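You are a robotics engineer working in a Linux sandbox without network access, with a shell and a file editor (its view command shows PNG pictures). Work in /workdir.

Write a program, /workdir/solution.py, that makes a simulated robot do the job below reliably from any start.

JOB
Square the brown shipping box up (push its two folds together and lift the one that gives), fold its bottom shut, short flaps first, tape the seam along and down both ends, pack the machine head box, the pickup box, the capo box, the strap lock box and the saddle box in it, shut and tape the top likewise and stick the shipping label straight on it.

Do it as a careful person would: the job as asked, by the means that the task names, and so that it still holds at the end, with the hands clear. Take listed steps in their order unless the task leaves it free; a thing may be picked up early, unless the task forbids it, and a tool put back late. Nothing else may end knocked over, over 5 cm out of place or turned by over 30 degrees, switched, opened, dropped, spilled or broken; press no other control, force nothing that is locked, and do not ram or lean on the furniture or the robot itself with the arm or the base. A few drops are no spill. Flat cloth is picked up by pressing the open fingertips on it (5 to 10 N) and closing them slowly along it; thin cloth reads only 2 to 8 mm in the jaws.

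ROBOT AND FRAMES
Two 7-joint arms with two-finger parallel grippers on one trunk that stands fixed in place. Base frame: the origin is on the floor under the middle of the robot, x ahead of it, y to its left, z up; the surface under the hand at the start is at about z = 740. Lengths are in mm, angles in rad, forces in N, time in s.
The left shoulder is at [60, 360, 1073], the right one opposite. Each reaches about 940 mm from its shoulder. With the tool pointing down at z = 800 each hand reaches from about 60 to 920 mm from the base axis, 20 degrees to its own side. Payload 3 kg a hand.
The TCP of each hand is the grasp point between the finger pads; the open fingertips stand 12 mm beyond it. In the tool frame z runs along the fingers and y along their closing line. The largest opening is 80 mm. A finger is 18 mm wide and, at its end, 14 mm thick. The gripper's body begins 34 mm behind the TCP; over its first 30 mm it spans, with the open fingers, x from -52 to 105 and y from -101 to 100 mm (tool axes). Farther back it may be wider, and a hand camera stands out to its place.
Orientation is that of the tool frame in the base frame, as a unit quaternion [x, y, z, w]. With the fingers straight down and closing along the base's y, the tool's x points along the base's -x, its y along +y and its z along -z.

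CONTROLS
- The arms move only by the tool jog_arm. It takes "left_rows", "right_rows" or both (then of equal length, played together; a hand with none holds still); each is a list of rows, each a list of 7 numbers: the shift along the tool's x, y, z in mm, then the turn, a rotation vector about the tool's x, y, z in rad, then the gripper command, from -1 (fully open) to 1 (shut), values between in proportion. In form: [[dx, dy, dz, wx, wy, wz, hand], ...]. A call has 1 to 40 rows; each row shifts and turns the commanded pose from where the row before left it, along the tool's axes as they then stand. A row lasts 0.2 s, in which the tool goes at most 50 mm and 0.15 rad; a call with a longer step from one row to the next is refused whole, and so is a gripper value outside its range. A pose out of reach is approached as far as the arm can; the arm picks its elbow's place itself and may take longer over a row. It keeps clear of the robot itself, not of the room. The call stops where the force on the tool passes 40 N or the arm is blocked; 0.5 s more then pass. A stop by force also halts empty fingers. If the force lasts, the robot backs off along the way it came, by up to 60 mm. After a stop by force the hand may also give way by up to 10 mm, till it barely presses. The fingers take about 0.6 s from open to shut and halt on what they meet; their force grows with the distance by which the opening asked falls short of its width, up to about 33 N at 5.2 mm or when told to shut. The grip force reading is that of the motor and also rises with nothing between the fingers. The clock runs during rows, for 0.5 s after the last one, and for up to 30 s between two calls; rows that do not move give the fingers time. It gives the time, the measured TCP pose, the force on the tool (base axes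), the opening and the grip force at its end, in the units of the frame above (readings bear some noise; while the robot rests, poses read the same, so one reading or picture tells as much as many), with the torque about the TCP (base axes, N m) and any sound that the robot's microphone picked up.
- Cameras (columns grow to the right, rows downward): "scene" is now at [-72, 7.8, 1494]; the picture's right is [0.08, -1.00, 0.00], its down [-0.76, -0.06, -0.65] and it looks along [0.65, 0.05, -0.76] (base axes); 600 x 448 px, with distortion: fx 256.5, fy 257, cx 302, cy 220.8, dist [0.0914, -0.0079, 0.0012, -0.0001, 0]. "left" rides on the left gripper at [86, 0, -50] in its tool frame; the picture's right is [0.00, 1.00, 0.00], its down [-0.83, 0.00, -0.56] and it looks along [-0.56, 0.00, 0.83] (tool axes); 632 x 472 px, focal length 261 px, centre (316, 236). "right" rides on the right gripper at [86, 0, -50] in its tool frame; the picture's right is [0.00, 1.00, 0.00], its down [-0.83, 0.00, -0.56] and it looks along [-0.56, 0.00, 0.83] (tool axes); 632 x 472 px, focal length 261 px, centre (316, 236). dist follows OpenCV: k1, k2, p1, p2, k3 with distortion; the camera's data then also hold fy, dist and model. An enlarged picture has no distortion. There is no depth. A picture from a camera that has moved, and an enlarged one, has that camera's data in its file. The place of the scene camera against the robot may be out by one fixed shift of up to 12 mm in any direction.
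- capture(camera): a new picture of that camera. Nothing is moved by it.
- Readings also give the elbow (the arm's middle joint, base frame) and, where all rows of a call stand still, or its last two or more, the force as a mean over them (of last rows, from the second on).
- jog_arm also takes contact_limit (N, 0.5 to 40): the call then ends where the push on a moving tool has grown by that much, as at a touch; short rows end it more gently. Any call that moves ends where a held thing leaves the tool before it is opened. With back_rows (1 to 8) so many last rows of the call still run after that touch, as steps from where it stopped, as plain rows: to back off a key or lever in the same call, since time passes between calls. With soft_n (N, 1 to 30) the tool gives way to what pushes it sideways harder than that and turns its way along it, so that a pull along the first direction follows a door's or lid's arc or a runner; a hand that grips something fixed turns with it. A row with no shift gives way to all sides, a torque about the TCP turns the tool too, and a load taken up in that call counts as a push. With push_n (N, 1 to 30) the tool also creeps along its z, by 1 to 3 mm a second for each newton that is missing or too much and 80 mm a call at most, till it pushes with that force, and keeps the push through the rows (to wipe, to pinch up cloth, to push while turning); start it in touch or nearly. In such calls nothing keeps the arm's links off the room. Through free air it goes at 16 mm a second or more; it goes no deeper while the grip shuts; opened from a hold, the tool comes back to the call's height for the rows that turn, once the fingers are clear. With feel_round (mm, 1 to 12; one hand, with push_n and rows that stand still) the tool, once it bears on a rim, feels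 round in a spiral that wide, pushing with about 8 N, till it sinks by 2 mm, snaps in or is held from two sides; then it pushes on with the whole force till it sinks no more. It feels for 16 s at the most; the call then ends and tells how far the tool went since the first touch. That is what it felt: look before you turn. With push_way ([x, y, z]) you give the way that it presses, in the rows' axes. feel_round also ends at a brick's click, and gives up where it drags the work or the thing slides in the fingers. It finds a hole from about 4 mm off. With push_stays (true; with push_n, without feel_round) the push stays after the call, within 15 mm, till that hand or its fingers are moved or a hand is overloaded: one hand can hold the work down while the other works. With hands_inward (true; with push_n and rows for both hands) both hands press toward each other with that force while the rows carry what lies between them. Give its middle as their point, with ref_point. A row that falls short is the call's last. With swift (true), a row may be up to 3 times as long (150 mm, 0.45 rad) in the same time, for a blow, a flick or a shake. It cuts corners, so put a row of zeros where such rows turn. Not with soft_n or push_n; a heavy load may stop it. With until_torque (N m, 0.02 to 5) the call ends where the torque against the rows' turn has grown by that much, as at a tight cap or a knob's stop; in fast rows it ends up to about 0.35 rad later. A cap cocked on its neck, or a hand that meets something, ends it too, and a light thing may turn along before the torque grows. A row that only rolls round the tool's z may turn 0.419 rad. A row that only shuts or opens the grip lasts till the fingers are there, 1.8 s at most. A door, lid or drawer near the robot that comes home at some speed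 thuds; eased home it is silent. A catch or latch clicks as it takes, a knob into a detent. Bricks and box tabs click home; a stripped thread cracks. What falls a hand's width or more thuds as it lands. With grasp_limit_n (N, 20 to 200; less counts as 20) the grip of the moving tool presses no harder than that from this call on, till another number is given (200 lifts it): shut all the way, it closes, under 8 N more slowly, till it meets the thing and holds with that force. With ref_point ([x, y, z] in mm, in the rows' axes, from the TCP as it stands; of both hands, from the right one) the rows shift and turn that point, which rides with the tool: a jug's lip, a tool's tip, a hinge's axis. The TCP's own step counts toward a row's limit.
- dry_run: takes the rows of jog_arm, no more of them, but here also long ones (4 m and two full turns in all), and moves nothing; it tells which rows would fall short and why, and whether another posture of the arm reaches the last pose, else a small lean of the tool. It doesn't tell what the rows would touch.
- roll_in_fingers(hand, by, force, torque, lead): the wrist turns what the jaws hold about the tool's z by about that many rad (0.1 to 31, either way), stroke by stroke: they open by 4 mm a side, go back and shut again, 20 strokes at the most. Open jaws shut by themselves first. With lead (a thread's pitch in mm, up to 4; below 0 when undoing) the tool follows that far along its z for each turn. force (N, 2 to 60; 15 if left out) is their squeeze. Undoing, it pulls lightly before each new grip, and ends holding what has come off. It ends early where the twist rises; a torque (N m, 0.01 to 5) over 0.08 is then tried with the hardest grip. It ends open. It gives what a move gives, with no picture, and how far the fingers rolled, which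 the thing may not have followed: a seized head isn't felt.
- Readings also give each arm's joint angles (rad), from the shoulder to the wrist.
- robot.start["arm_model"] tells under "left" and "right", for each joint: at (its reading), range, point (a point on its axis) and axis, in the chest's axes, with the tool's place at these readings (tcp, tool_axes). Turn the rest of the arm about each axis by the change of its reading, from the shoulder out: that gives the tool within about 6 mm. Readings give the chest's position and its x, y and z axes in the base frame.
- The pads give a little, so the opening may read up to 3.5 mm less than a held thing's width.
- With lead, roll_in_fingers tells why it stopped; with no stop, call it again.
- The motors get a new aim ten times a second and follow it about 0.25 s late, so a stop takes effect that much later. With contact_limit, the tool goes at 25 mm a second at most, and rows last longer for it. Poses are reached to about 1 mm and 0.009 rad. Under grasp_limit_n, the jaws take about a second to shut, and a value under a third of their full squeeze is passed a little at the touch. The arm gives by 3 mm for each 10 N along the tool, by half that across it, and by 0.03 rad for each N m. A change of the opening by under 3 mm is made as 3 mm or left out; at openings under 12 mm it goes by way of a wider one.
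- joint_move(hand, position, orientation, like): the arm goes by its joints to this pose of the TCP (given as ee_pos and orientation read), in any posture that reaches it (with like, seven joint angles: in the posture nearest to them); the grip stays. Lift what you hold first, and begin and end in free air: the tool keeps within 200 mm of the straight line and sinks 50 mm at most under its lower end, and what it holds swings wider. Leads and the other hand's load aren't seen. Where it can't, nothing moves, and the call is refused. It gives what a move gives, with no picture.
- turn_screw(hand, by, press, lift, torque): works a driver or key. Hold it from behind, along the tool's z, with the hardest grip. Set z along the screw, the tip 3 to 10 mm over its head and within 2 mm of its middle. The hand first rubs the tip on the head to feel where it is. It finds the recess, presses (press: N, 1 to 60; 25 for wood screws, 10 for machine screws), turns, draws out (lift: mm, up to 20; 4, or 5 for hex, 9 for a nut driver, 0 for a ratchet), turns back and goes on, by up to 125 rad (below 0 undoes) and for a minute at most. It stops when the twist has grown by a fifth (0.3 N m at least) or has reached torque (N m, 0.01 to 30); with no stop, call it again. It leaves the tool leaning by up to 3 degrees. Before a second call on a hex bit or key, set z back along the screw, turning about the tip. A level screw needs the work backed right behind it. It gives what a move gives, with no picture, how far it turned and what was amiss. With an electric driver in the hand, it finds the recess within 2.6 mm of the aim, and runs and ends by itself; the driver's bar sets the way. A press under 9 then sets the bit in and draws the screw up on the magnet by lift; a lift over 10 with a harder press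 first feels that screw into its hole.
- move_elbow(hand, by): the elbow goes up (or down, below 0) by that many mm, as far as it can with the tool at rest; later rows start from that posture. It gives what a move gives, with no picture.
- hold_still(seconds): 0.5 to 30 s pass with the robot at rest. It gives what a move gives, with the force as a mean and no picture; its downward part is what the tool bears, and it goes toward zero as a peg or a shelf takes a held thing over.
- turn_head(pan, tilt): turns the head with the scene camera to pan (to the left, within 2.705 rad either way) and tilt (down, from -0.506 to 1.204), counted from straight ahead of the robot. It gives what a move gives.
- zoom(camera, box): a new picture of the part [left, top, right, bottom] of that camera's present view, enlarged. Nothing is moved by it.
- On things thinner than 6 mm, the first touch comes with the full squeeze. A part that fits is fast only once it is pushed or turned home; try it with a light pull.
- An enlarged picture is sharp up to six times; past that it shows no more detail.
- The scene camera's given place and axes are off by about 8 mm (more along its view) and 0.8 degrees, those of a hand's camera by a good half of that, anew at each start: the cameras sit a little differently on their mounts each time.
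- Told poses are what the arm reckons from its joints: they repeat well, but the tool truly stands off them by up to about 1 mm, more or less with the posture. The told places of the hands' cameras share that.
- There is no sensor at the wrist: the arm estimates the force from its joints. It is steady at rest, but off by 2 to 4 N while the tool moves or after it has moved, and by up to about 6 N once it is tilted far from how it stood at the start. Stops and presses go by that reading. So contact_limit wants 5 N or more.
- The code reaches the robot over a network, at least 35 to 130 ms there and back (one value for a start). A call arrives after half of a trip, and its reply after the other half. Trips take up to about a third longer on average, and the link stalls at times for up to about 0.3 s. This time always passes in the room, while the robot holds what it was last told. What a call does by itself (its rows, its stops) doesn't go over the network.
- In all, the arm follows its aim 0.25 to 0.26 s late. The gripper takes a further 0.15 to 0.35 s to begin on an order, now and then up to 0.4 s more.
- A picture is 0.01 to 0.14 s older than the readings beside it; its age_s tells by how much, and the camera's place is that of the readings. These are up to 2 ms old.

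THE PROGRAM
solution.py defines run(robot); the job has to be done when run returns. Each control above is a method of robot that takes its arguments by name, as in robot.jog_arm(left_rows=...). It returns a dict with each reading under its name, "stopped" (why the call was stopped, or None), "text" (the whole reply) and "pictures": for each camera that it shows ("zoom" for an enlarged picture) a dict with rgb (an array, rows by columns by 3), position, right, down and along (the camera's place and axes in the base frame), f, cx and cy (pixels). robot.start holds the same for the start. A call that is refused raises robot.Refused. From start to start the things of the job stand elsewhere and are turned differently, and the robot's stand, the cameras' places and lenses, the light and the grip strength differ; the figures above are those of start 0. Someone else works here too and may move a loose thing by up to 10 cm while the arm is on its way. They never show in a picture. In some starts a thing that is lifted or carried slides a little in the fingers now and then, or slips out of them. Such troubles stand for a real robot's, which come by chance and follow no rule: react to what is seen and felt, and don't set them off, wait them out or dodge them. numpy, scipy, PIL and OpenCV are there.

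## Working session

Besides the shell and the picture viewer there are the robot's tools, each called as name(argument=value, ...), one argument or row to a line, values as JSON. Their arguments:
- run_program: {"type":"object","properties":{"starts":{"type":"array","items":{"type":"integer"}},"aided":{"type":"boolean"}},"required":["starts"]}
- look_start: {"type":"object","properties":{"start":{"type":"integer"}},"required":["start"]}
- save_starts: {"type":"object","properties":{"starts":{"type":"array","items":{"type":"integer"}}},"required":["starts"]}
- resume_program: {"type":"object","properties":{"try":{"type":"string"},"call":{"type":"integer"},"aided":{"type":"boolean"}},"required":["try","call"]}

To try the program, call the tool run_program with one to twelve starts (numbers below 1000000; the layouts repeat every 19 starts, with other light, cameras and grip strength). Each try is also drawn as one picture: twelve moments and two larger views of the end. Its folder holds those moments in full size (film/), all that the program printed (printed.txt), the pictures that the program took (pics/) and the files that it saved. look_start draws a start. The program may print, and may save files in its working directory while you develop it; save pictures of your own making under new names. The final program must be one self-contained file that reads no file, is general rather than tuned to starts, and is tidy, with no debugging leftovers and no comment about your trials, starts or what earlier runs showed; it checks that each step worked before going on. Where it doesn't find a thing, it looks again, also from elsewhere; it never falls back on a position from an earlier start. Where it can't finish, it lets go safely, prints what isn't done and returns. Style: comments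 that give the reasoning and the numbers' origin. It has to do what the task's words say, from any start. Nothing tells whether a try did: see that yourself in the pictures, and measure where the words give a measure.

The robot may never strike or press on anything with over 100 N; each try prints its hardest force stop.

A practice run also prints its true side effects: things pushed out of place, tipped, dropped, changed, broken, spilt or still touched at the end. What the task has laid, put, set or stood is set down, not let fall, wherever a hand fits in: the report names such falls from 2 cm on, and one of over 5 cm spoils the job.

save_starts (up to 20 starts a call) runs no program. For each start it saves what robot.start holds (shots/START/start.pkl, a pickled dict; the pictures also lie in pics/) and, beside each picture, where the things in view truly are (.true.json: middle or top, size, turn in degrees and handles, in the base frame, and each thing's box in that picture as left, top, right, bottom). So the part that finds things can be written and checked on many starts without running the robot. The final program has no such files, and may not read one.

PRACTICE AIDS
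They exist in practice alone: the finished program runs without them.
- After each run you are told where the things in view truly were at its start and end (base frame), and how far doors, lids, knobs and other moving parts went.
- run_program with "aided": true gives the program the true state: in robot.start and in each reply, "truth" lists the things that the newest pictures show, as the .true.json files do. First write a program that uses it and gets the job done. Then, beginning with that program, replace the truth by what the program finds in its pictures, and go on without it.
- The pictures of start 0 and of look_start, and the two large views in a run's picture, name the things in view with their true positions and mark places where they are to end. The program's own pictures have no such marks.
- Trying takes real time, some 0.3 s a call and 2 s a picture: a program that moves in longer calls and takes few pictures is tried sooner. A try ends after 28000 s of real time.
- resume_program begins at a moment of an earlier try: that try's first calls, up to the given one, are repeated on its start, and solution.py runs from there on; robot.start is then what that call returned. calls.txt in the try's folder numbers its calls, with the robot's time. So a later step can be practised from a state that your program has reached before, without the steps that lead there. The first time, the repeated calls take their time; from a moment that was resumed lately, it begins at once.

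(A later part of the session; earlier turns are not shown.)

run_program(
  starts=[21,22,23,24,25,26,27,28,29,30,31,32],
  aided=true,
)

```text
start 21: the program ran to its end; ended at 41 s after 26 calls; force stops 0; side effects: none; picture: runs/077_start21/film.png
truly, at the start (base frame, mm): brown shipping box middle [459.0, 257.0, 742.0], turned -100.0 degrees; machine head box middle [453.0, 470.0, 759.0], turned -93.0 degrees; brown shipping box inside top [415.0, 265.0, 829.0], turned -100.0 degrees; pickup box middle [362.0, 564.0, 758.0], turned 108.0 degrees; capo box middle [572.0, 526.0, 754.0], turned 76.0 degrees; strap lock box middle [672.0, 427.0, 755.0], turned -145.0 degrees; saddle box middle [748.0, 289.0, 752.0], turned -82.0 degrees; shipping label middle [744.0, -273.0, 815.0], turned -112.0 degrees; brown shipping box back top flap middle [521.0, 71.0, 752.0], turned to 0.0 degrees (shut 90.0, open 0.0); brown shipping box back wall middle [428.0, 88.0, 752.0], turned to 178.0 degrees (shut 90.0, open 0.0); brown shipping box back bottom flap middle [335.0, 105.0, 752.0], turned to 0.0 degrees (shut 90.0, open 0.0); red tape gun middle [512.0, -154.0, 769.0], turned -5.0 degrees; brown shipping box front top flap middle [551.0, 240.0, 742.0], turned to 0.0 degrees (shut 90.0, open 0.0); brown shipping box left top flap middle [553.0, 269.0, 749.0], turned to 0.0 degrees (shut 90.0, open 0.0); brown shipping box left wall middle [464.0, 286.0, 749.0], turned to 2.0 degrees (shut 90.0, open 0.0); brown shipping box front bottom flap middle [366.0, 274.0, 742.0], turned to 0.0 degrees (shut 90.0, open 0.0)
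truly, at the end (base frame, mm): machine head box middle [453.0, 470.0, 759.0], turned -93.0 degrees; brown shipping box inside top [415.0, 265.0, 829.0], turned -100.0 degrees; pickup box middle [362.0, 564.0, 758.0], turned 108.0 degrees; capo box middle [572.0, 526.0, 754.0], turned 76.0 degrees; strap lock box middle [672.0, 427.0, 755.0], turned -145.0 degrees; saddle box middle [748.0, 289.0, 752.0], turned -82.0 degrees; shipping label middle [744.0, -273.0, 815.0], turned -112.0 degrees; brown shipping box left bottom flap middle [375.0, 302.0, 749.0], turned to 0.0 degrees (shut 90.0, open 0.0); brown shipping box front bottom flap middle [366.0, 274.0, 742.0], turned to 0.0 degrees (shut 90.0, open 0.0)
truly, parts that move: brown shipping box back top flap turns from 90 (shut) to 0 (open) degrees: 0 at the start, 0 to 0 on the way, 0 at the end; brown shipping box back wall turns from 90 (shut) to 0 (open) degrees: 178 at the start, 178 to 178 on the way, 178 at the end; brown shipping box back bottom flap turns from 90 (shut) to 0 (open) degrees: 0 at the start, 0 to 0 on the way, 0 at the end; brown shipping box front top flap turns from 90 (shut) to 0 (open) degrees: 0 at the start, 0 to 0 on the way, 0 at the end; brown shipping box left top flap turns from 90 (shut) to 0 (open) degrees: 0 at the start, 0 to 0 on the way, 0 at the end; brown shipping box left wall turns from 90 (shut) to 0 (open) degrees: 2 at the start, 2 to 2 on the way, 2 at the end; brown shipping box front bottom flap turns from 90 (shut) to 0 (open) degrees: 0 at the start, 0 to 0 on the way, 0 at the end; brown shipping box left bottom flap turns from 90 (shut) to 0 (open) degrees: 0 at the start, 0 to 0 on the way, 0 at the end

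start 22: the program ran to its end; ended at 43 s after 30 calls; force stops 0; side effects: none; picture: runs/077_start22/film.png
truly, at the start (base frame, mm): brown shipping box middle [535.0, 171.0, 742.0], turned -90.0 degrees; machine head box middle [510.0, 380.0, 759.0], turned -86.0 degrees; brown shipping box inside top [490.0, 171.0, 829.0], turned -90.0 degrees; pickup box middle [407.0, 358.0, 758.0], turned 89.0 degrees; capo box middle [626.0, 448.0, 754.0], turned -21.0 degrees; strap lock box middle [722.0, 413.0, 755.0], turned -74.0 degrees; saddle box middle [731.0, 27.0, 752.0], turned -78.0 degrees; shipping label middle [680.0, -380.0, 815.0], turned -90.0 degrees; brown shipping box back top flap middle [629.0, -1.0, 752.0], turned to 0.0 degrees (shut 90.0, open 0.0); brown shipping box back wall middle [535.0, -1.0, 752.0], turned to 178.0 degrees (shut 90.0, open 0.0); brown shipping box left bottom flap middle [445.0, 200.0, 749.0], turned to 0.0 degrees (shut 90.0, open 0.0); brown shipping box left wall middle [535.0, 200.0, 749.0], turned to 2.0 degrees (shut 90.0, open 0.0); brown shipping box back bottom flap middle [441.0, -1.0, 752.0], turned to 0.0 degrees (shut 90.0, open 0.0); brown shipping box front top flap middle [629.0, 171.0, 742.0], turned to 0.0 degrees (shut 90.0, open 0.0); brown shipping box front bottom flap middle [441.0, 171.0, 742.0], turned to 0.0 degrees (shut 90.0, open 0.0); brown shipping box left top flap middle [625.0, 200.0, 749.0], turned to 0.0 degrees (shut 90.0, open 0.0)
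truly, at the end (base frame, mm): machine head box middle [510.0, 380.0, 759.0], turned -86.0 degrees; brown shipping box inside top [490.0, 171.0, 829.0], turned -90.0 degrees; pickup box middle [407.0, 358.0, 758.0], turned 89.0 degrees; capo box middle [626.0, 448.0, 754.0], turned -21.0 degrees; strap lock box middle [722.0, 413.0, 755.0], turned -74.0 degrees; saddle box middle [731.0, 27.0, 752.0], turned -78.0 degrees; shipping label middle [680.0, -380.0, 815.0], turned -90.0 degrees
truly, parts that move: brown shipping box back top flap turns from 90 (shut) to 0 (open) degrees: 0 at the start, 0 to 0 on the way, 0 at the end; brown shipping box back wall turns from 90 (shut) to 0 (open) degrees: 178 at the start, 178 to 178 on the way, 178 at the end; brown shipping box left bottom flap turns from 90 (shut) to 0 (open) degrees: 0 at the start, 0 to 0 on the way, 0 at the end; brown shipping box left wall turns from 90 (shut) to 0 (open) degrees: 2 at the start, 2 to 2 on the way, 2 at the end; brown shipping box back bottom flap turns from 90 (shut) to 0 (open) degrees: 0 at the start, 0 to 0 on the way, 0 at the end; brown shipping box front top flap turns from 90 (shut) to 0 (open) degrees: 0 at the start, 0 to 0 on the way, 0 at the end; brown shipping box front bottom flap turns from 90 (shut) to 0 (open) degrees: 0 at the start, 0 to 0 on the way, 0 at the end; brown shipping box left top flap turns from 90 (shut) to 0 (open) degrees: 0 at the start, 0 to 0 on the way, 0 at the end

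start 23: the program ran to its end; ended at 44 s after 30 calls; force stops 0; side effects: none; picture: runs/077_start23/film.png
truly, at the start (base frame, mm): brown shipping box middle [535.0, 171.0, 742.0], turned -90.0 degrees; machine head box middle [512.0, 434.0, 759.0], turned 79.0 degrees; brown shipping box inside top [490.0, 171.0, 829.0], turned -90.0 degrees; pickup box middle [399.0, 355.0, 758.0], turned 1.0 degrees; capo box middle [590.0, 375.0, 754.0], turned -92.0 degrees; strap lock box middle [669.0, 386.0, 755.0], turned -107.0 degrees; saddle box middle [809.0, 172.0, 752.0], turned -24.0 degrees; shipping label middle [680.0, -380.0, 815.0], turned -90.0 degrees; brown shipping box back wall middle [535.0, -1.0, 752.0], turned to 178.0 degrees (shut 90.0, open 0.0); brown shipping box back top flap middle [629.0, -1.0, 752.0], turned to 0.0 degrees (shut 90.0, open 0.0); brown shipping box back bottom flap middle [441.0, -1.0, 752.0], turned to 0.0 degrees (shut 90.0, open 0.0); brown shipping box left bottom flap middle [445.0, 200.0, 749.0], turned to 0.0 degrees (shut 90.0, open 0.0); red tape gun middle [549.0, -216.0, 769.0], turned 2.0 degrees; brown shipping box front bottom flap middle [441.0, 171.0, 742.0], turned to 0.0 degrees (shut 90.0, open 0.0); brown shipping box left wall middle [535.0, 200.0, 749.0], turned to 2.0 degrees (shut 90.0, open 0.0); brown shipping box front top flap middle [629.0, 171.0, 742.0], turned to 0.0 degrees (shut 90.0, open 0.0)
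truly, at the end (base frame, mm): machine head box middle [512.0, 434.0, 759.0], turned 79.0 degrees; brown shipping box inside top [490.0, 171.0, 829.0], turned -90.0 degrees; pickup box middle [399.0, 355.0, 758.0], turned 1.0 degrees; capo box middle [590.0, 375.0, 754.0], turned -92.0 degrees; strap lock box middle [669.0, 386.0, 755.0], turned -107.0 degrees; saddle box middle [809.0, 172.0, 752.0], turned -24.0 degrees; shipping label middle [680.0, -380.0, 815.0], turned -90.0 degrees
truly, parts that move: brown shipping box back wall turns from 90 (shut) to 0 (open) degrees: 178 at the start, 178 to 178 on the way, 178 at the end; brown shipping box back top flap turns from 90 (shut) to 0 (open) degrees: 0 at the start, 0 to 0 on the way, 0 at the end; brown shipping box back bottom flap turns from 90 (shut) to 0 (open) degrees: 0 at the start, 0 to 0 on the way, 0 at the end; brown shipping box left bottom flap turns from 90 (shut) to 0 (open) degrees: 0 at the start, 0 to 0 on the way, 0 at the end; brown shipping box front bottom flap turns from 90 (shut) to 0 (open) degrees: 0 at the start, 0 to 0 on the way, 0 at the end; brown shipping box left wall turns from 90 (shut) to 0 (open) degrees: 2 at the start, 2 to 2 on the way, 2 at the end; brown shipping box front top flap turns from 90 (shut) to 0 (open) degrees: 0 at the start, 0 to 0 on the way, 0 at the end; brown shipping box left top flap turns from 90 (shut) to 0 (open) degrees: 0 at the start, 0 to 0 on the way, 0 at the end

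start 24: the program ran to its end; ended at 41 s after 29 calls; force stops 0; side effects: none; picture: runs/077_start24/film.png
truly, at the start (base frame, mm): brown shipping box middle [545.0, 153.0, 742.0], turned -111.0 degrees; machine head box middle [466.0, 446.0, 759.0], turned 77.0 degrees; brown shipping box inside top [503.0, 169.0, 829.0], turned -111.0 degrees; pickup box middle [367.0, 376.0, 758.0], turned -101.0 degrees; capo box middle [723.0, 410.0, 754.0], turned -135.0 degrees; strap lock box middle [613.0, 436.0, 755.0], turned -180.0 degrees; saddle box middle [783.0, 246.0, 752.0], turned 165.0 degrees; shipping label middle [750.0, -375.0, 815.0], turned -52.0 degrees; brown shipping box back wall middle [484.0, -7.0, 752.0], turned to 178.0 degrees (shut 90.0, open 0.0); brown shipping box back top flap middle [572.0, -41.0, 752.0], turned to 0.0 degrees (shut 90.0, open 0.0); brown shipping box back bottom flap middle [396.0, 26.0, 752.0], turned to 0.0 degrees (shut 90.0, open 0.0); red tape gun middle [602.0, -175.0, 769.0], turned -2.0 degrees; brown shipping box left bottom flap middle [471.0, 213.0, 749.0], turned to 0.0 degrees (shut 90.0, open 0.0); brown shipping box left wall middle [555.0, 181.0, 749.0], turned to 2.0 degrees (shut 90.0, open 0.0); brown shipping box front bottom flap middle [457.0, 187.0, 742.0], turned to 0.0 degrees (shut 90.0, open 0.0); brown shipping box front top flap middle [633.0, 120.0, 742.0], turned to 0.0 degrees (shut 90.0, open 0.0)
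truly, at the end (base frame, mm): machine head box middle [466.0, 446.0, 759.0], turned 77.0 degrees; brown shipping box inside top [503.0, 169.0, 829.0], turned -111.0 degrees; pickup box middle [367.0, 376.0, 758.0], turned -101.0 degrees; capo box middle [723.0, 410.0, 754.0], turned -135.0 degrees; strap lock box middle [613.0, 436.0, 755.0], turned -180.0 degrees; saddle box middle [783.0, 246.0, 752.0], turned 165.0 degrees; shipping label middle [750.0, -375.0, 815.0], turned -52.0 degrees
truly, parts that move: brown shipping box back wall turns from 90 (shut) to 0 (open) degrees: 178 at the start, 178 to 178 on the way, 178 at the end; brown shipping box back top flap turns from 90 (shut) to 0 (open) degrees: 0 at the start, 0 to 0 on the way, 0 at the end; brown shipping box back bottom flap turns from 90 (shut) to 0 (open) degrees: 0 at the start, 0 to 0 on the way, 0 at the end; brown shipping box left bottom flap turns from 90 (shut) to 0 (open) degrees: 0 at the start, 0 to 0 on the way, 0 at the end; brown shipping box left wall turns from 90 (shut) to 0 (open) degrees: 2 at the start, 2 to 2 on the way, 2 at the end; brown shipping box front bottom flap turns from 90 (shut) to 0 (open) degrees: 0 at the start, 0 to 0 on the way, 0 at the end; brown shipping box front top flap turns from 90 (shut) to 0 (open) degrees: 0 at the start, 0 to 0 on the way, 0 at the end; brown shipping box left top flap turns from 90 (shut) to 0 (open) degrees: 0 at the start, 0 to 0 on the way, 0 at the end

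start 25: the program ran to its end; ended at 44 s after 30 calls; force stops 0; side effects: none; picture: runs/077_start25/film.png
truly, at the start (base frame, mm): brown shipping box middle [535.0, 171.0, 742.0], turned -90.0 degrees; machine head box middle [726.0, 376.0, 759.0], turned -90.0 degrees; brown shipping box inside top [490.0, 171.0, 829.0], turned -90.0 degrees; pickup box middle [411.0, 440.0, 758.0], turned -83.0 degrees; capo box middle [594.0, 447.0, 754.0], turned -87.0 degrees; strap lock box middle [798.0, 248.0, 755.0], turned -62.0 degrees; saddle box middle [821.0, 36.0, 752.0], turned -68.0 degrees; shipping label middle [680.0, -380.0, 815.0], turned -90.0 degrees; brown shipping box back top flap middle [629.0, -1.0, 752.0], turned to 0.0 degrees (shut 90.0, open 0.0); brown shipping box back wall middle [535.0, -1.0, 752.0], turned to 178.0 degrees (shut 90.0, open 0.0); brown shipping box left bottom flap middle [445.0, 200.0, 749.0], turned to 0.0 degrees (shut 90.0, open 0.0); red tape gun middle [549.0, -216.0, 769.0], turned 2.0 degrees; brown shipping box front bottom flap middle [441.0, 171.0, 742.0], turned to 0.0 degrees (shut 90.0, open 0.0); brown shipping box left wall middle [535.0, 200.0, 749.0], turned to 2.0 degrees (shut 90.0, open 0.0); brown shipping box front top flap middle [629.0, 171.0, 742.0], turned to 0.0 degrees (shut 90.0, open 0.0); brown shipping box back bottom flap middle [441.0, -1.0, 752.0], turned to 0.0 degrees (shut 90.0, open 0.0)
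truly, at the end (base frame, mm): machine head box middle [726.0, 376.0, 759.0], turned -90.0 degrees; brown shipping box inside top [490.0, 171.0, 829.0], turned -90.0 degrees; pickup box middle [411.0, 440.0, 758.0], turned -83.0 degrees; capo box middle [594.0, 447.0, 754.0], turned -87.0 degrees; strap lock box middle [798.0, 248.0, 755.0], turned -62.0 degrees; saddle box middle [821.0, 36.0, 752.0], turned -68.0 degrees; shipping label middle [680.0, -380.0, 815.0], turned -90.0 degrees
truly, parts that move: brown shipping box back top flap turns from 90 (shut) to 0 (open) degrees: 0 at the start, 0 to 0 on the way, 0 at the end; brown shipping box back wall turns from 90 (shut) to 0 (open) degrees: 178 at the start, 178 to 178 on the way, 178 at the end; brown shipping box left bottom flap turns from 90 (shut) to 0 (open) degrees: 0 at the start, 0 to 0 on the way, 0 at the end; brown shipping box front bottom flap turns from 90 (shut) to 0 (open) degrees: 0 at the start, 0 to 0 on the way, 0 at the end; brown shipping box left wall turns from 90 (shut) to 0 (open) degrees: 2 at the start, 2 to 2 on the way, 2 at the end; brown shipping box front top flap turns from 90 (shut) to 0 (open) degrees: 0 at the start, 0 to 0 on the way, 0 at the end; brown shipping box back bottom flap turns from 90 (shut) to 0 (open) degrees: 0 at the start, 0 to 0 on the way, 0 at the end; brown shipping box left top flap turns from 90 (shut) to 0 (open) degrees: 0 at the start, 0 to 0 on the way, 0 at the end

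start 26: the program ran to its end; ended at 44 s after 35 calls; force stops 0; side effects: none; picture: runs/077_start26/film.png
truly, at the start (base frame, mm): brown shipping box middle [535.0, 171.0, 742.0], turned -90.0 degrees; machine head box middle [717.0, 415.0, 759.0], turned 73.0 degrees; brown shipping box inside top [490.0, 171.0, 829.0], turned -90.0 degrees; pickup box middle [402.0, 385.0, 758.0], turned 135.0 degrees; capo box middle [596.0, 448.0, 754.0], turned -57.0 degrees; strap lock box middle [803.0, 151.0, 755.0], turned 128.0 degrees; saddle box middle [788.0, -21.0, 752.0], turned -13.0 degrees; shipping label middle [680.0, -380.0, 815.0], turned -90.0 degrees; red tape gun middle [548.0, -216.0, 769.0], turned 2.0 degrees; brown shipping box back top flap middle [629.0, -1.0, 752.0], turned to 0.0 degrees (shut 90.0, open 0.0); brown shipping box back wall middle [535.0, -1.0, 752.0], turned to 178.0 degrees (shut 90.0, open 0.0); brown shipping box back bottom flap middle [441.0, -1.0, 752.0], turned to 0.0 degrees (shut 90.0, open 0.0); brown shipping box left bottom flap middle [445.0, 200.0, 749.0], turned to 0.0 degrees (shut 90.0, open 0.0); brown shipping box left wall middle [535.0, 200.0, 749.0], turned to 2.0 degrees (shut 90.0, open 0.0); label feeder middle [706.0, -380.0, 777.0], turned -90.0 degrees; brown shipping box front bottom flap middle [441.0, 171.0, 742.0], turned to 0.0 degrees (shut 90.0, open 0.0)
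truly, at the end (base frame, mm): machine head box middle [717.0, 415.0, 759.0], turned 73.0 degrees; brown shipping box inside top [490.0, 171.0, 829.0], turned -90.0 degrees; pickup box middle [402.0, 385.0, 758.0], turned 135.0 degrees; capo box middle [596.0, 448.0, 754.0], turned -57.0 degrees; strap lock box middle [803.0, 151.0, 755.0], turned 128.0 degrees; saddle box middle [788.0, -21.0, 752.0], turned -13.0 degrees; shipping label middle [680.0, -380.0, 815.0], turned -90.0 degrees
truly, parts that move: brown shipping box back top flap turns from 90 (shut) to 0 (open) degrees: 0 at the start, 0 to 0 on the way, 0 at the end; brown shipping box back wall turns from 90 (shut) to 0 (open) degrees: 178 at the start, 178 to 178 on the way, 178 at the end; brown shipping box back bottom flap turns from 90 (shut) to 0 (open) degrees: 0 at the start, 0 to 0 on the way, 0 at the end; brown shipping box left bottom flap turns from 90 (shut) to 0 (open) degrees: 0 at the start, 0 to 0 on the way, 0 at the end; brown shipping box left wall turns from 90 (shut) to 0 (open) degrees: 2 at the start, 2 to 2 on the way, 2 at the end; brown shipping box front bottom flap turns from 90 (shut) to 0 (open) degrees: 0 at the start, 0 to 0 on the way, 0 at the end; brown shipping box front top flap turns from 90 (shut) to 0 (open) degrees: 0 at the start, 0 to 0 on the way, 0 at the end; brown shipping box left top flap turns from 90 (shut) to 0 (open) degrees: 0 at the start, 0 to 0 on the way, 0 at the end

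start 27: the program ran to its end; ended at 41 s after 27 calls; force stops 0; side effects: none; picture: runs/077_start27/film.png
truly, at the start (base frame, mm): brown shipping box middle [435.0, 171.0, 742.0], turned -90.0 degrees; machine head box middle [410.0, 380.0, 759.0], turned -86.0 degrees; brown shipping box inside top [390.0, 171.0, 829.0], turned -90.0 degrees; pickup box middle [304.0, 435.0, 758.0], turned 163.0 degrees; capo box middle [490.0, 375.0, 754.0], turned -92.0 degrees; strap lock box middle [706.0, 172.0, 755.0], turned -102.0 degrees; saddle box middle [669.0, 288.0, 752.0], turned 158.0 degrees; shipping label middle [580.0, -380.0, 815.0], turned -90.0 degrees; brown shipping box back top flap middle [529.0, -1.0, 752.0], turned to 0.0 degrees (shut 90.0, open 0.0); brown shipping box back wall middle [435.0, -1.0, 752.0], turned to 178.0 degrees (shut 90.0, open 0.0); red tape gun middle [449.0, -216.0, 769.0], turned 2.0 degrees; brown shipping box front top flap middle [529.0, 171.0, 742.0], turned to 0.0 degrees (shut 90.0, open 0.0); brown shipping box left top flap middle [525.0, 200.0, 749.0], turned to 0.0 degrees (shut 90.0, open 0.0); brown shipping box back bottom flap middle [341.0, -1.0, 752.0], turned to 0.0 degrees (shut 90.0, open 0.0); shipping box leaflet middle [869.0, 130.0, 873.0], turned -90.0 degrees; brown shipping box left wall middle [435.0, 200.0, 749.0], turned to 2.0 degrees (shut 90.0, open 0.0)
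truly, at the end (base frame, mm): machine head box middle [410.0, 380.0, 759.0], turned -86.0 degrees; brown shipping box inside top [390.0, 171.0, 829.0], turned -90.0 degrees; pickup box middle [304.0, 435.0, 758.0], turned 163.0 degrees; capo box middle [490.0, 375.0, 754.0], turned -92.0 degrees; strap lock box middle [706.0, 172.0, 755.0], turned -102.0 degrees; saddle box middle [669.0, 288.0, 752.0], turned 158.0 degrees; shipping label middle [580.0, -380.0, 815.0], turned -90.0 degrees
truly, parts that move: brown shipping box back top flap turns from 90 (shut) to 0 (open) degrees: 0 at the start, 0 to 0 on the way, 0 at the end; brown shipping box back wall turns from 90 (shut) to 0 (open) degrees: 178 at the start, 178 to 178 on the way, 178 at the end; brown shipping box front top flap turns from 90 (shut) to 0 (open) degrees: 0 at the start, 0 to 0 on the way, 0 at the end; brown shipping box left top flap turns from 90 (shut) to 0 (open) degrees: 0 at the start, 0 to 0 on the way, 0 at the end; brown shipping box back bottom flap turns from 90 (shut) to 0 (open) degrees: 0 at the start, 0 to 0 on the way, 0 at the end; brown shipping box left wall turns from 90 (shut) to 0 (open) degrees: 2 at the start, 2 to 2 on the way, 2 at the end; brown shipping box left bottom flap turns from 90 (shut) to 0 (open) degrees: 0 at the start, 0 to 0 on the way, 0 at the end; brown shipping box front bottom flap turns from 90 (shut) to 0 (open) degrees: 0 at the start, 0 to 0 on the way, 0 at the end

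start 28: the program ran to its end; ended at 42 s after 27 calls; force stops 0; side effects: none; picture: runs/077_start28/film.png
truly, at the start (base frame, mm): brown shipping box middle [412.0, 186.0, 742.0], turned -80.0 degrees; machine head box middle [425.0, 393.0, 759.0], turned 63.0 degrees; brown shipping box inside top [368.0, 178.0, 829.0], turned -80.0 degrees; pickup box middle [297.0, 440.0, 758.0], turned -85.0 degrees; capo box middle [703.0, 165.0, 754.0], turned 151.0 degrees; strap lock box middle [638.0, 311.0, 755.0], turned -166.0 degrees; saddle box middle [647.0, 50.0, 752.0], turned -29.0 degrees; shipping label middle [691.0, -357.0, 815.0], turned -65.0 degrees; brown shipping box back top flap middle [536.0, 34.0, 752.0], turned to 0.0 degrees (shut 90.0, open 0.0); brown shipping box left wall middle [407.0, 215.0, 749.0], turned to 2.0 degrees (shut 90.0, open 0.0); brown shipping box left top flap middle [496.0, 231.0, 749.0], turned to 0.0 degrees (shut 90.0, open 0.0); brown shipping box back wall middle [443.0, 17.0, 752.0], turned to 178.0 degrees (shut 90.0, open 0.0); brown shipping box left bottom flap middle [318.0, 199.0, 749.0], turned to 0.0 degrees (shut 90.0, open 0.0); brown shipping box front top flap middle [505.0, 203.0, 742.0], turned to 0.0 degrees (shut 90.0, open 0.0); shipping box leaflet middle [899.0, 205.0, 873.0], turned -85.0 degrees; brown shipping box front bottom flap middle [319.0, 169.0, 742.0], turned to 0.0 degrees (shut 90.0, open 0.0)
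truly, at the end (base frame, mm): machine head box middle [425.0, 393.0, 759.0], turned 63.0 degrees; brown shipping box inside top [368.0, 178.0, 829.0], turned -80.0 degrees; pickup box middle [297.0, 440.0, 758.0], turned -85.0 degrees; capo box middle [703.0, 165.0, 754.0], turned 151.0 degrees; strap lock box middle [638.0, 311.0, 755.0], turned -166.0 degrees; saddle box middle [647.0, 50.0, 752.0], turned -29.0 degrees; shipping label middle [691.0, -357.0, 815.0], turned -65.0 degrees
truly, parts that move: brown shipping box back top flap turns from 90 (shut) to 0 (open) degrees: 0 at the start, 0 to 0 on the way, 0 at the end; brown shipping box left wall turns from 90 (shut) to 0 (open) degrees: 2 at the start, 2 to 2 on the way, 2 at the end; brown shipping box left top flap turns from 90 (shut) to 0 (open) degrees: 0 at the start, 0 to 0 on the way, 0 at the end; brown shipping box back wall turns from 90 (shut) to 0 (open) degrees: 178 at the start, 178 to 178 on the way, 178 at the end; brown shipping box left bottom flap turns from 90 (shut) to 0 (open) degrees: 0 at the start, 0 to 0 on the way, 0 at the end; brown shipping box front top flap turns from 90 (shut) to 0 (open) degrees: 0 at the start, 0 to 0 on the way, 0 at the end; brown shipping box front bottom flap turns from 90 (shut) to 0 (open) degrees: 0 at the start, 0 to 0 on the way, 0 at the end; brown shipping box back bottom flap turns from 90 (shut) to 0 (open) degrees: 0 at the start, 0 to 0 on the way, 0 at the end

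start 29: the program ran to its end; ended at 47 s after 31 calls; force stops 0; side effects: none; picture: runs/077_start29/film.png
truly, at the start (base frame, mm): brown shipping box middle [535.0, 171.0, 742.0], turned -90.0 degrees; machine head box middle [733.0, 194.0, 759.0], turned -51.0 degrees; brown shipping box inside top [490.0, 171.0, 829.0], turned -90.0 degrees; pickup box middle [531.0, 372.0, 758.0], turned -179.0 degrees; capo box middle [585.0, 459.0, 754.0], turned 119.0 degrees; strap lock box middle [734.0, 356.0, 755.0], turned -129.0 degrees; saddle box middle [720.0, 15.0, 752.0], turned 67.0 degrees; shipping label middle [680.0, -380.0, 815.0], turned -90.0 degrees; red tape gun middle [548.0, -216.0, 769.0], turned 2.0 degrees; brown shipping box back wall middle [535.0, -1.0, 752.0], turned to 178.0 degrees (shut 90.0, open 0.0); brown shipping box back bottom flap middle [441.0, -1.0, 752.0], turned to 0.0 degrees (shut 90.0, open 0.0); brown shipping box back top flap middle [629.0, -1.0, 752.0], turned to 0.0 degrees (shut 90.0, open 0.0); brown shipping box left wall middle [535.0, 200.0, 749.0], turned to 2.0 degrees (shut 90.0, open 0.0); brown shipping box left bottom flap middle [445.0, 200.0, 749.0], turned to 0.0 degrees (shut 90.0, open 0.0); brown shipping box front bottom flap middle [441.0, 171.0, 742.0], turned to 0.0 degrees (shut 90.0, open 0.0); brown shipping box left top flap middle [626.0, 200.0, 749.0], turned to 0.0 degrees (shut 90.0, open 0.0)
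truly, at the end (base frame, mm): machine head box middle [733.0, 194.0, 759.0], turned -51.0 degrees; brown shipping box inside top [490.0, 171.0, 829.0], turned -90.0 degrees; pickup box middle [531.0, 372.0, 758.0], turned -179.0 degrees; capo box middle [585.0, 459.0, 754.0], turned 119.0 degrees; strap lock box middle [734.0, 356.0, 755.0], turned -129.0 degrees; saddle box middle [720.0, 15.0, 752.0], turned 67.0 degrees; shipping label middle [680.0, -380.0, 815.0], turned -90.0 degrees
truly, parts that move: brown shipping box back wall turns from 90 (shut) to 0 (open) degrees: 178 at the start, 178 to 178 on the way, 178 at the end; brown shipping box back bottom flap turns from 90 (shut) to 0 (open) degrees: 0 at the start, 0 to 0 on the way, 0 at the end; brown shipping box back top flap turns from 90 (shut) to 0 (open) degrees: 0 at the start, 0 to 0 on the way, 0 at the end; brown shipping box left wall turns from 90 (shut) to 0 (open) degrees: 2 at the start, 2 to 2 on the way, 2 at the end; brown shipping box left bottom flap turns from 90 (shut) to 0 (open) degrees: 0 at the start, 0 to 0 on the way, 0 at the end; brown shipping box front bottom flap turns from 90 (shut) to 0 (open) degrees: 0 at the start, 0 to 0 on the way, 0 at the end; brown shipping box left top flap turns from 90 (shut) to 0 (open) degrees: 0 at the start, 0 to 0 on the way, 0 at the end; brown shipping box front top flap turns from 90 (shut) to 0 (open) degrees: 0 at the start, 0 to 0 on the way, 0 at the end

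start 30: the program ran to its end; ended at 41 s after 27 calls; force stops 0; side effects: none; picture: runs/077_start30/film.png
truly, at the start (base frame, mm): brown shipping box middle [418.0, 205.0, 742.0], turned -65.0 degrees; machine head box middle [504.0, 436.0, 759.0], turned -84.0 degrees; brown shipping box inside top [378.0, 186.0, 829.0], turned -65.0 degrees; pickup box middle [370.0, 399.0, 758.0], turned 35.0 degrees; capo box middle [705.0, 399.0, 754.0], turned 84.0 degrees; strap lock box middle [655.0, 276.0, 755.0], turned -50.0 degrees; saddle box middle [691.0, -63.0, 752.0], turned 75.0 degrees; shipping label middle [489.0, -379.0, 815.0], turned -111.0 degrees; brown shipping box left wall middle [406.0, 231.0, 749.0], turned to 2.0 degrees (shut 90.0, open 0.0); brown shipping box back top flap middle [577.0, 90.0, 752.0], turned to 0.0 degrees (shut 90.0, open 0.0); brown shipping box left bottom flap middle [324.0, 192.0, 749.0], turned to 0.0 degrees (shut 90.0, open 0.0); brown shipping box left top flap middle [488.0, 270.0, 749.0], turned to 0.0 degrees (shut 90.0, open 0.0); brown shipping box back wall middle [492.0, 49.0, 752.0], turned to 178.0 degrees (shut 90.0, open 0.0); red tape gun middle [516.0, -208.0, 769.0], turned 5.0 degrees; brown shipping box front bottom flap middle [333.0, 164.0, 742.0], turned to 0.0 degrees (shut 90.0, open 0.0); brown shipping box front top flap middle [504.0, 245.0, 742.0], turned to 0.0 degrees (shut 90.0, open 0.0)
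truly, at the end (base frame, mm): machine head box middle [504.0, 436.0, 759.0], turned -84.0 degrees; brown shipping box inside top [378.0, 186.0, 829.0], turned -65.0 degrees; pickup box middle [370.0, 399.0, 758.0], turned 35.0 degrees; capo box middle [705.0, 399.0, 754.0], turned 84.0 degrees; strap lock box middle [655.0, 276.0, 755.0], turned -50.0 degrees; saddle box middle [691.0, -63.0, 752.0], turned 75.0 degrees; shipping label middle [489.0, -379.0, 815.0], turned -111.0 degrees
truly, parts that move: brown shipping box left wall turns from 90 (shut) to 0 (open) degrees: 2 at the start, 2 to 2 on the way, 2 at the end; brown shipping box back top flap turns from 90 (shut) to 0 (open) degrees: 0 at the start, 0 to 0 on the way, 0 at the end; brown shipping box left bottom flap turns from 90 (shut) to 0 (open) degrees: 0 at the start, 0 to 0 on the way, 0 at the end; brown shipping box left top flap turns from 90 (shut) to 0 (open) degrees: 0 at the start, 0 to 0 on the way, 0 at the end; brown shipping box back wall turns from 90 (shut) to 0 (open) degrees: 178 at the start, 178 to 178 on the way, 178 at the end; brown shipping box front bottom flap turns from 90 (shut) to 0 (open) degrees: 0 at the start, 0 to 0 on the way, 0 at the end; brown shipping box front top flap turns from 90 (shut) to 0 (open) degrees: 0 at the start, 0 to 0 on the way, 0 at the end; brown shipping box back bottom flap turns from 90 (shut) to 0 (open) degrees: 0 at the start, 0 to 0 on the way, 0 at the end

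start 31: the program ran to its end; ended at 37 s after 24 calls; force stops 0; side effects: none; picture: runs/077_start31/film.png
truly, at the start (base frame, mm): brown shipping box middle [372.0, 176.0, 742.0], turned -91.0 degrees; machine head box middle [415.0, 397.0, 759.0], turned -90.0 degrees; brown shipping box inside top [328.0, 177.0, 829.0], turned -91.0 degrees; pickup box middle [321.0, 425.0, 758.0], turned 25.0 degrees; capo box middle [485.0, 365.0, 754.0], turned 77.0 degrees; strap lock box middle [664.0, 444.0, 755.0], turned 171.0 degrees; saddle box middle [632.0, 67.0, 752.0], turned 167.0 degrees; shipping label middle [584.0, -415.0, 815.0], turned -74.0 degrees; brown shipping box back wall middle [369.0, 4.0, 752.0], turned to 178.0 degrees (shut 90.0, open 0.0); brown shipping box back top flap middle [463.0, 2.0, 752.0], turned to 0.0 degrees (shut 90.0, open 0.0); brown shipping box back bottom flap middle [275.0, 6.0, 752.0], turned to 0.0 degrees (shut 90.0, open 0.0); brown shipping box front top flap middle [466.0, 174.0, 742.0], turned to 0.0 degrees (shut 90.0, open 0.0); brown shipping box left wall middle [373.0, 205.0, 749.0], turned to 2.0 degrees (shut 90.0, open 0.0); brown shipping box left top flap middle [463.0, 203.0, 749.0], turned to 0.0 degrees (shut 90.0, open 0.0); brown shipping box front bottom flap middle [278.0, 178.0, 742.0], turned to 0.0 degrees (shut 90.0, open 0.0); brown shipping box left bottom flap middle [282.0, 207.0, 749.0], turned to 0.0 degrees (shut 90.0, open 0.0)
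truly, at the end (base frame, mm): machine head box middle [415.0, 397.0, 759.0], turned -90.0 degrees; brown shipping box inside top [328.0, 177.0, 829.0], turned -91.0 degrees; pickup box middle [321.0, 425.0, 758.0], turned 25.0 degrees; capo box middle [485.0, 365.0, 754.0], turned 77.0 degrees; strap lock box middle [664.0, 444.0, 755.0], turned 171.0 degrees; saddle box middle [632.0, 67.0, 752.0], turned 167.0 degrees; shipping label middle [584.0, -415.0, 815.0], turned -74.0 degrees; brown shipping box left bottom flap middle [282.0, 207.0, 749.0], turned to 0.0 degrees (shut 90.0, open 0.0)
truly, parts that move: brown shipping box back wall turns from 90 (shut) to 0 (open) degrees: 178 at the start, 178 to 178 on the way, 178 at the end; brown shipping box back top flap turns from 90 (shut) to 0 (open) degrees: 0 at the start, 0 to 0 on the way, 0 at the end; brown shipping box back bottom flap turns from 90 (shut) to 0 (open) degrees: 0 at the start, 0 to 0 on the way, 0 at the end; brown shipping box front top flap turns from 90 (shut) to 0 (open) degrees: 0 at the start, 0 to 0 on the way, 0 at the end; brown shipping box left wall turns from 90 (shut) to 0 (open) degrees: 2 at the start, 2 to 2 on the way, 2 at the end; brown shipping box left top flap turns from 90 (shut) to 0 (open) degrees: 0 at the start, 0 to 0 on the way, 0 at the end; brown shipping box front bottom flap turns from 90 (shut) to 0 (open) degrees: 0 at the start, 0 to 0 on the way, 0 at the end; brown shipping box left bottom flap turns from 90 (shut) to 0 (open) degrees: 0 at the start, 0 to 0 on the way, 0 at the end

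start 32: the program ran to its end; ended at 40 s after 28 calls; force stops 0; side effects: none; picture: runs/077_start32/film.png
truly, at the start (base frame, mm): brown shipping box middle [497.0, 162.0, 742.0], turned -94.0 degrees; machine head box middle [616.0, 475.0, 759.0], turned 23.0 degrees; brown shipping box inside top [453.0, 166.0, 829.0], turned -94.0 degrees; pickup box middle [463.0, 466.0, 758.0], turned -49.0 degrees; capo box middle [633.0, 337.0, 754.0], turned 42.0 degrees; strap lock box middle [793.0, 187.0, 755.0], turned -173.0 degrees; saddle box middle [739.0, 86.0, 752.0], turned 167.0 degrees; shipping label middle [584.0, -392.0, 815.0], turned -126.0 degrees; brown shipping box back top flap middle [578.0, -16.0, 752.0], turned to 0.0 degrees (shut 90.0, open 0.0); red tape gun middle [565.0, -198.0, 769.0], turned 4.0 degrees; brown shipping box left bottom flap middle [409.0, 198.0, 749.0], turned to 0.0 degrees (shut 90.0, open 0.0); brown shipping box back wall middle [484.0, -9.0, 752.0], turned to 178.0 degrees (shut 90.0, open 0.0); brown shipping box front top flap middle [591.0, 155.0, 742.0], turned to 0.0 degrees (shut 90.0, open 0.0); brown shipping box left wall middle [499.0, 191.0, 749.0], turned to 2.0 degrees (shut 90.0, open 0.0); brown shipping box front bottom flap middle [403.0, 169.0, 742.0], turned to 0.0 degrees (shut 90.0, open 0.0); brown shipping box left top flap middle [589.0, 185.0, 749.0], turned to 0.0 degrees (shut 90.0, open 0.0)
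truly, at the end (base frame, mm): machine head box middle [616.0, 475.0, 759.0], turned 23.0 degrees; brown shipping box inside top [453.0, 166.0, 829.0], turned -94.0 degrees; pickup box middle [463.0, 466.0, 758.0], turned -49.0 degrees; capo box middle [633.0, 337.0, 754.0], turned 42.0 degrees; strap lock box middle [793.0, 187.0, 755.0], turned -173.0 degrees; saddle box middle [739.0, 86.0, 752.0], turned 167.0 degrees; shipping label middle [584.0, -392.0, 815.0], turned -126.0 degrees
truly, parts that move: brown shipping box back top flap turns from 90 (shut) to 0 (open) degrees: 0 at the start, 0 to 0 on the way, 0 at the end; brown shipping box left bottom flap turns from 90 (shut) to 0 (open) degrees: 0 at the start, 0 to 0 on the way, 0 at the end; brown shipping box back wall turns from 90 (shut) to 0 (open) degrees: 178 at the start, 178 to 178 on the way, 178 at the end; brown shipping box front top flap turns from 90 (shut) to 0 (open) degrees: 0 at the start, 0 to 0 on the way, 0 at the end; brown shipping box left wall turns from 90 (shut) to 0 (open) degrees: 2 at the start, 2 to 2 on the way, 2 at the end; brown shipping box front bottom flap turns from 90 (shut) to 0 (open) degrees: 0 at the start, 0 to 0 on the way, 0 at the end; brown shipping box left top flap turns from 90 (shut) to 0 (open) degrees: 0 at the start, 0 to 0 on the way, 0 at the end; brown shipping box back bottom flap turns from 90 (shut) to 0 (open) degrees: 0 at the start, 0 to 0 on the way, 0 at the end
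```

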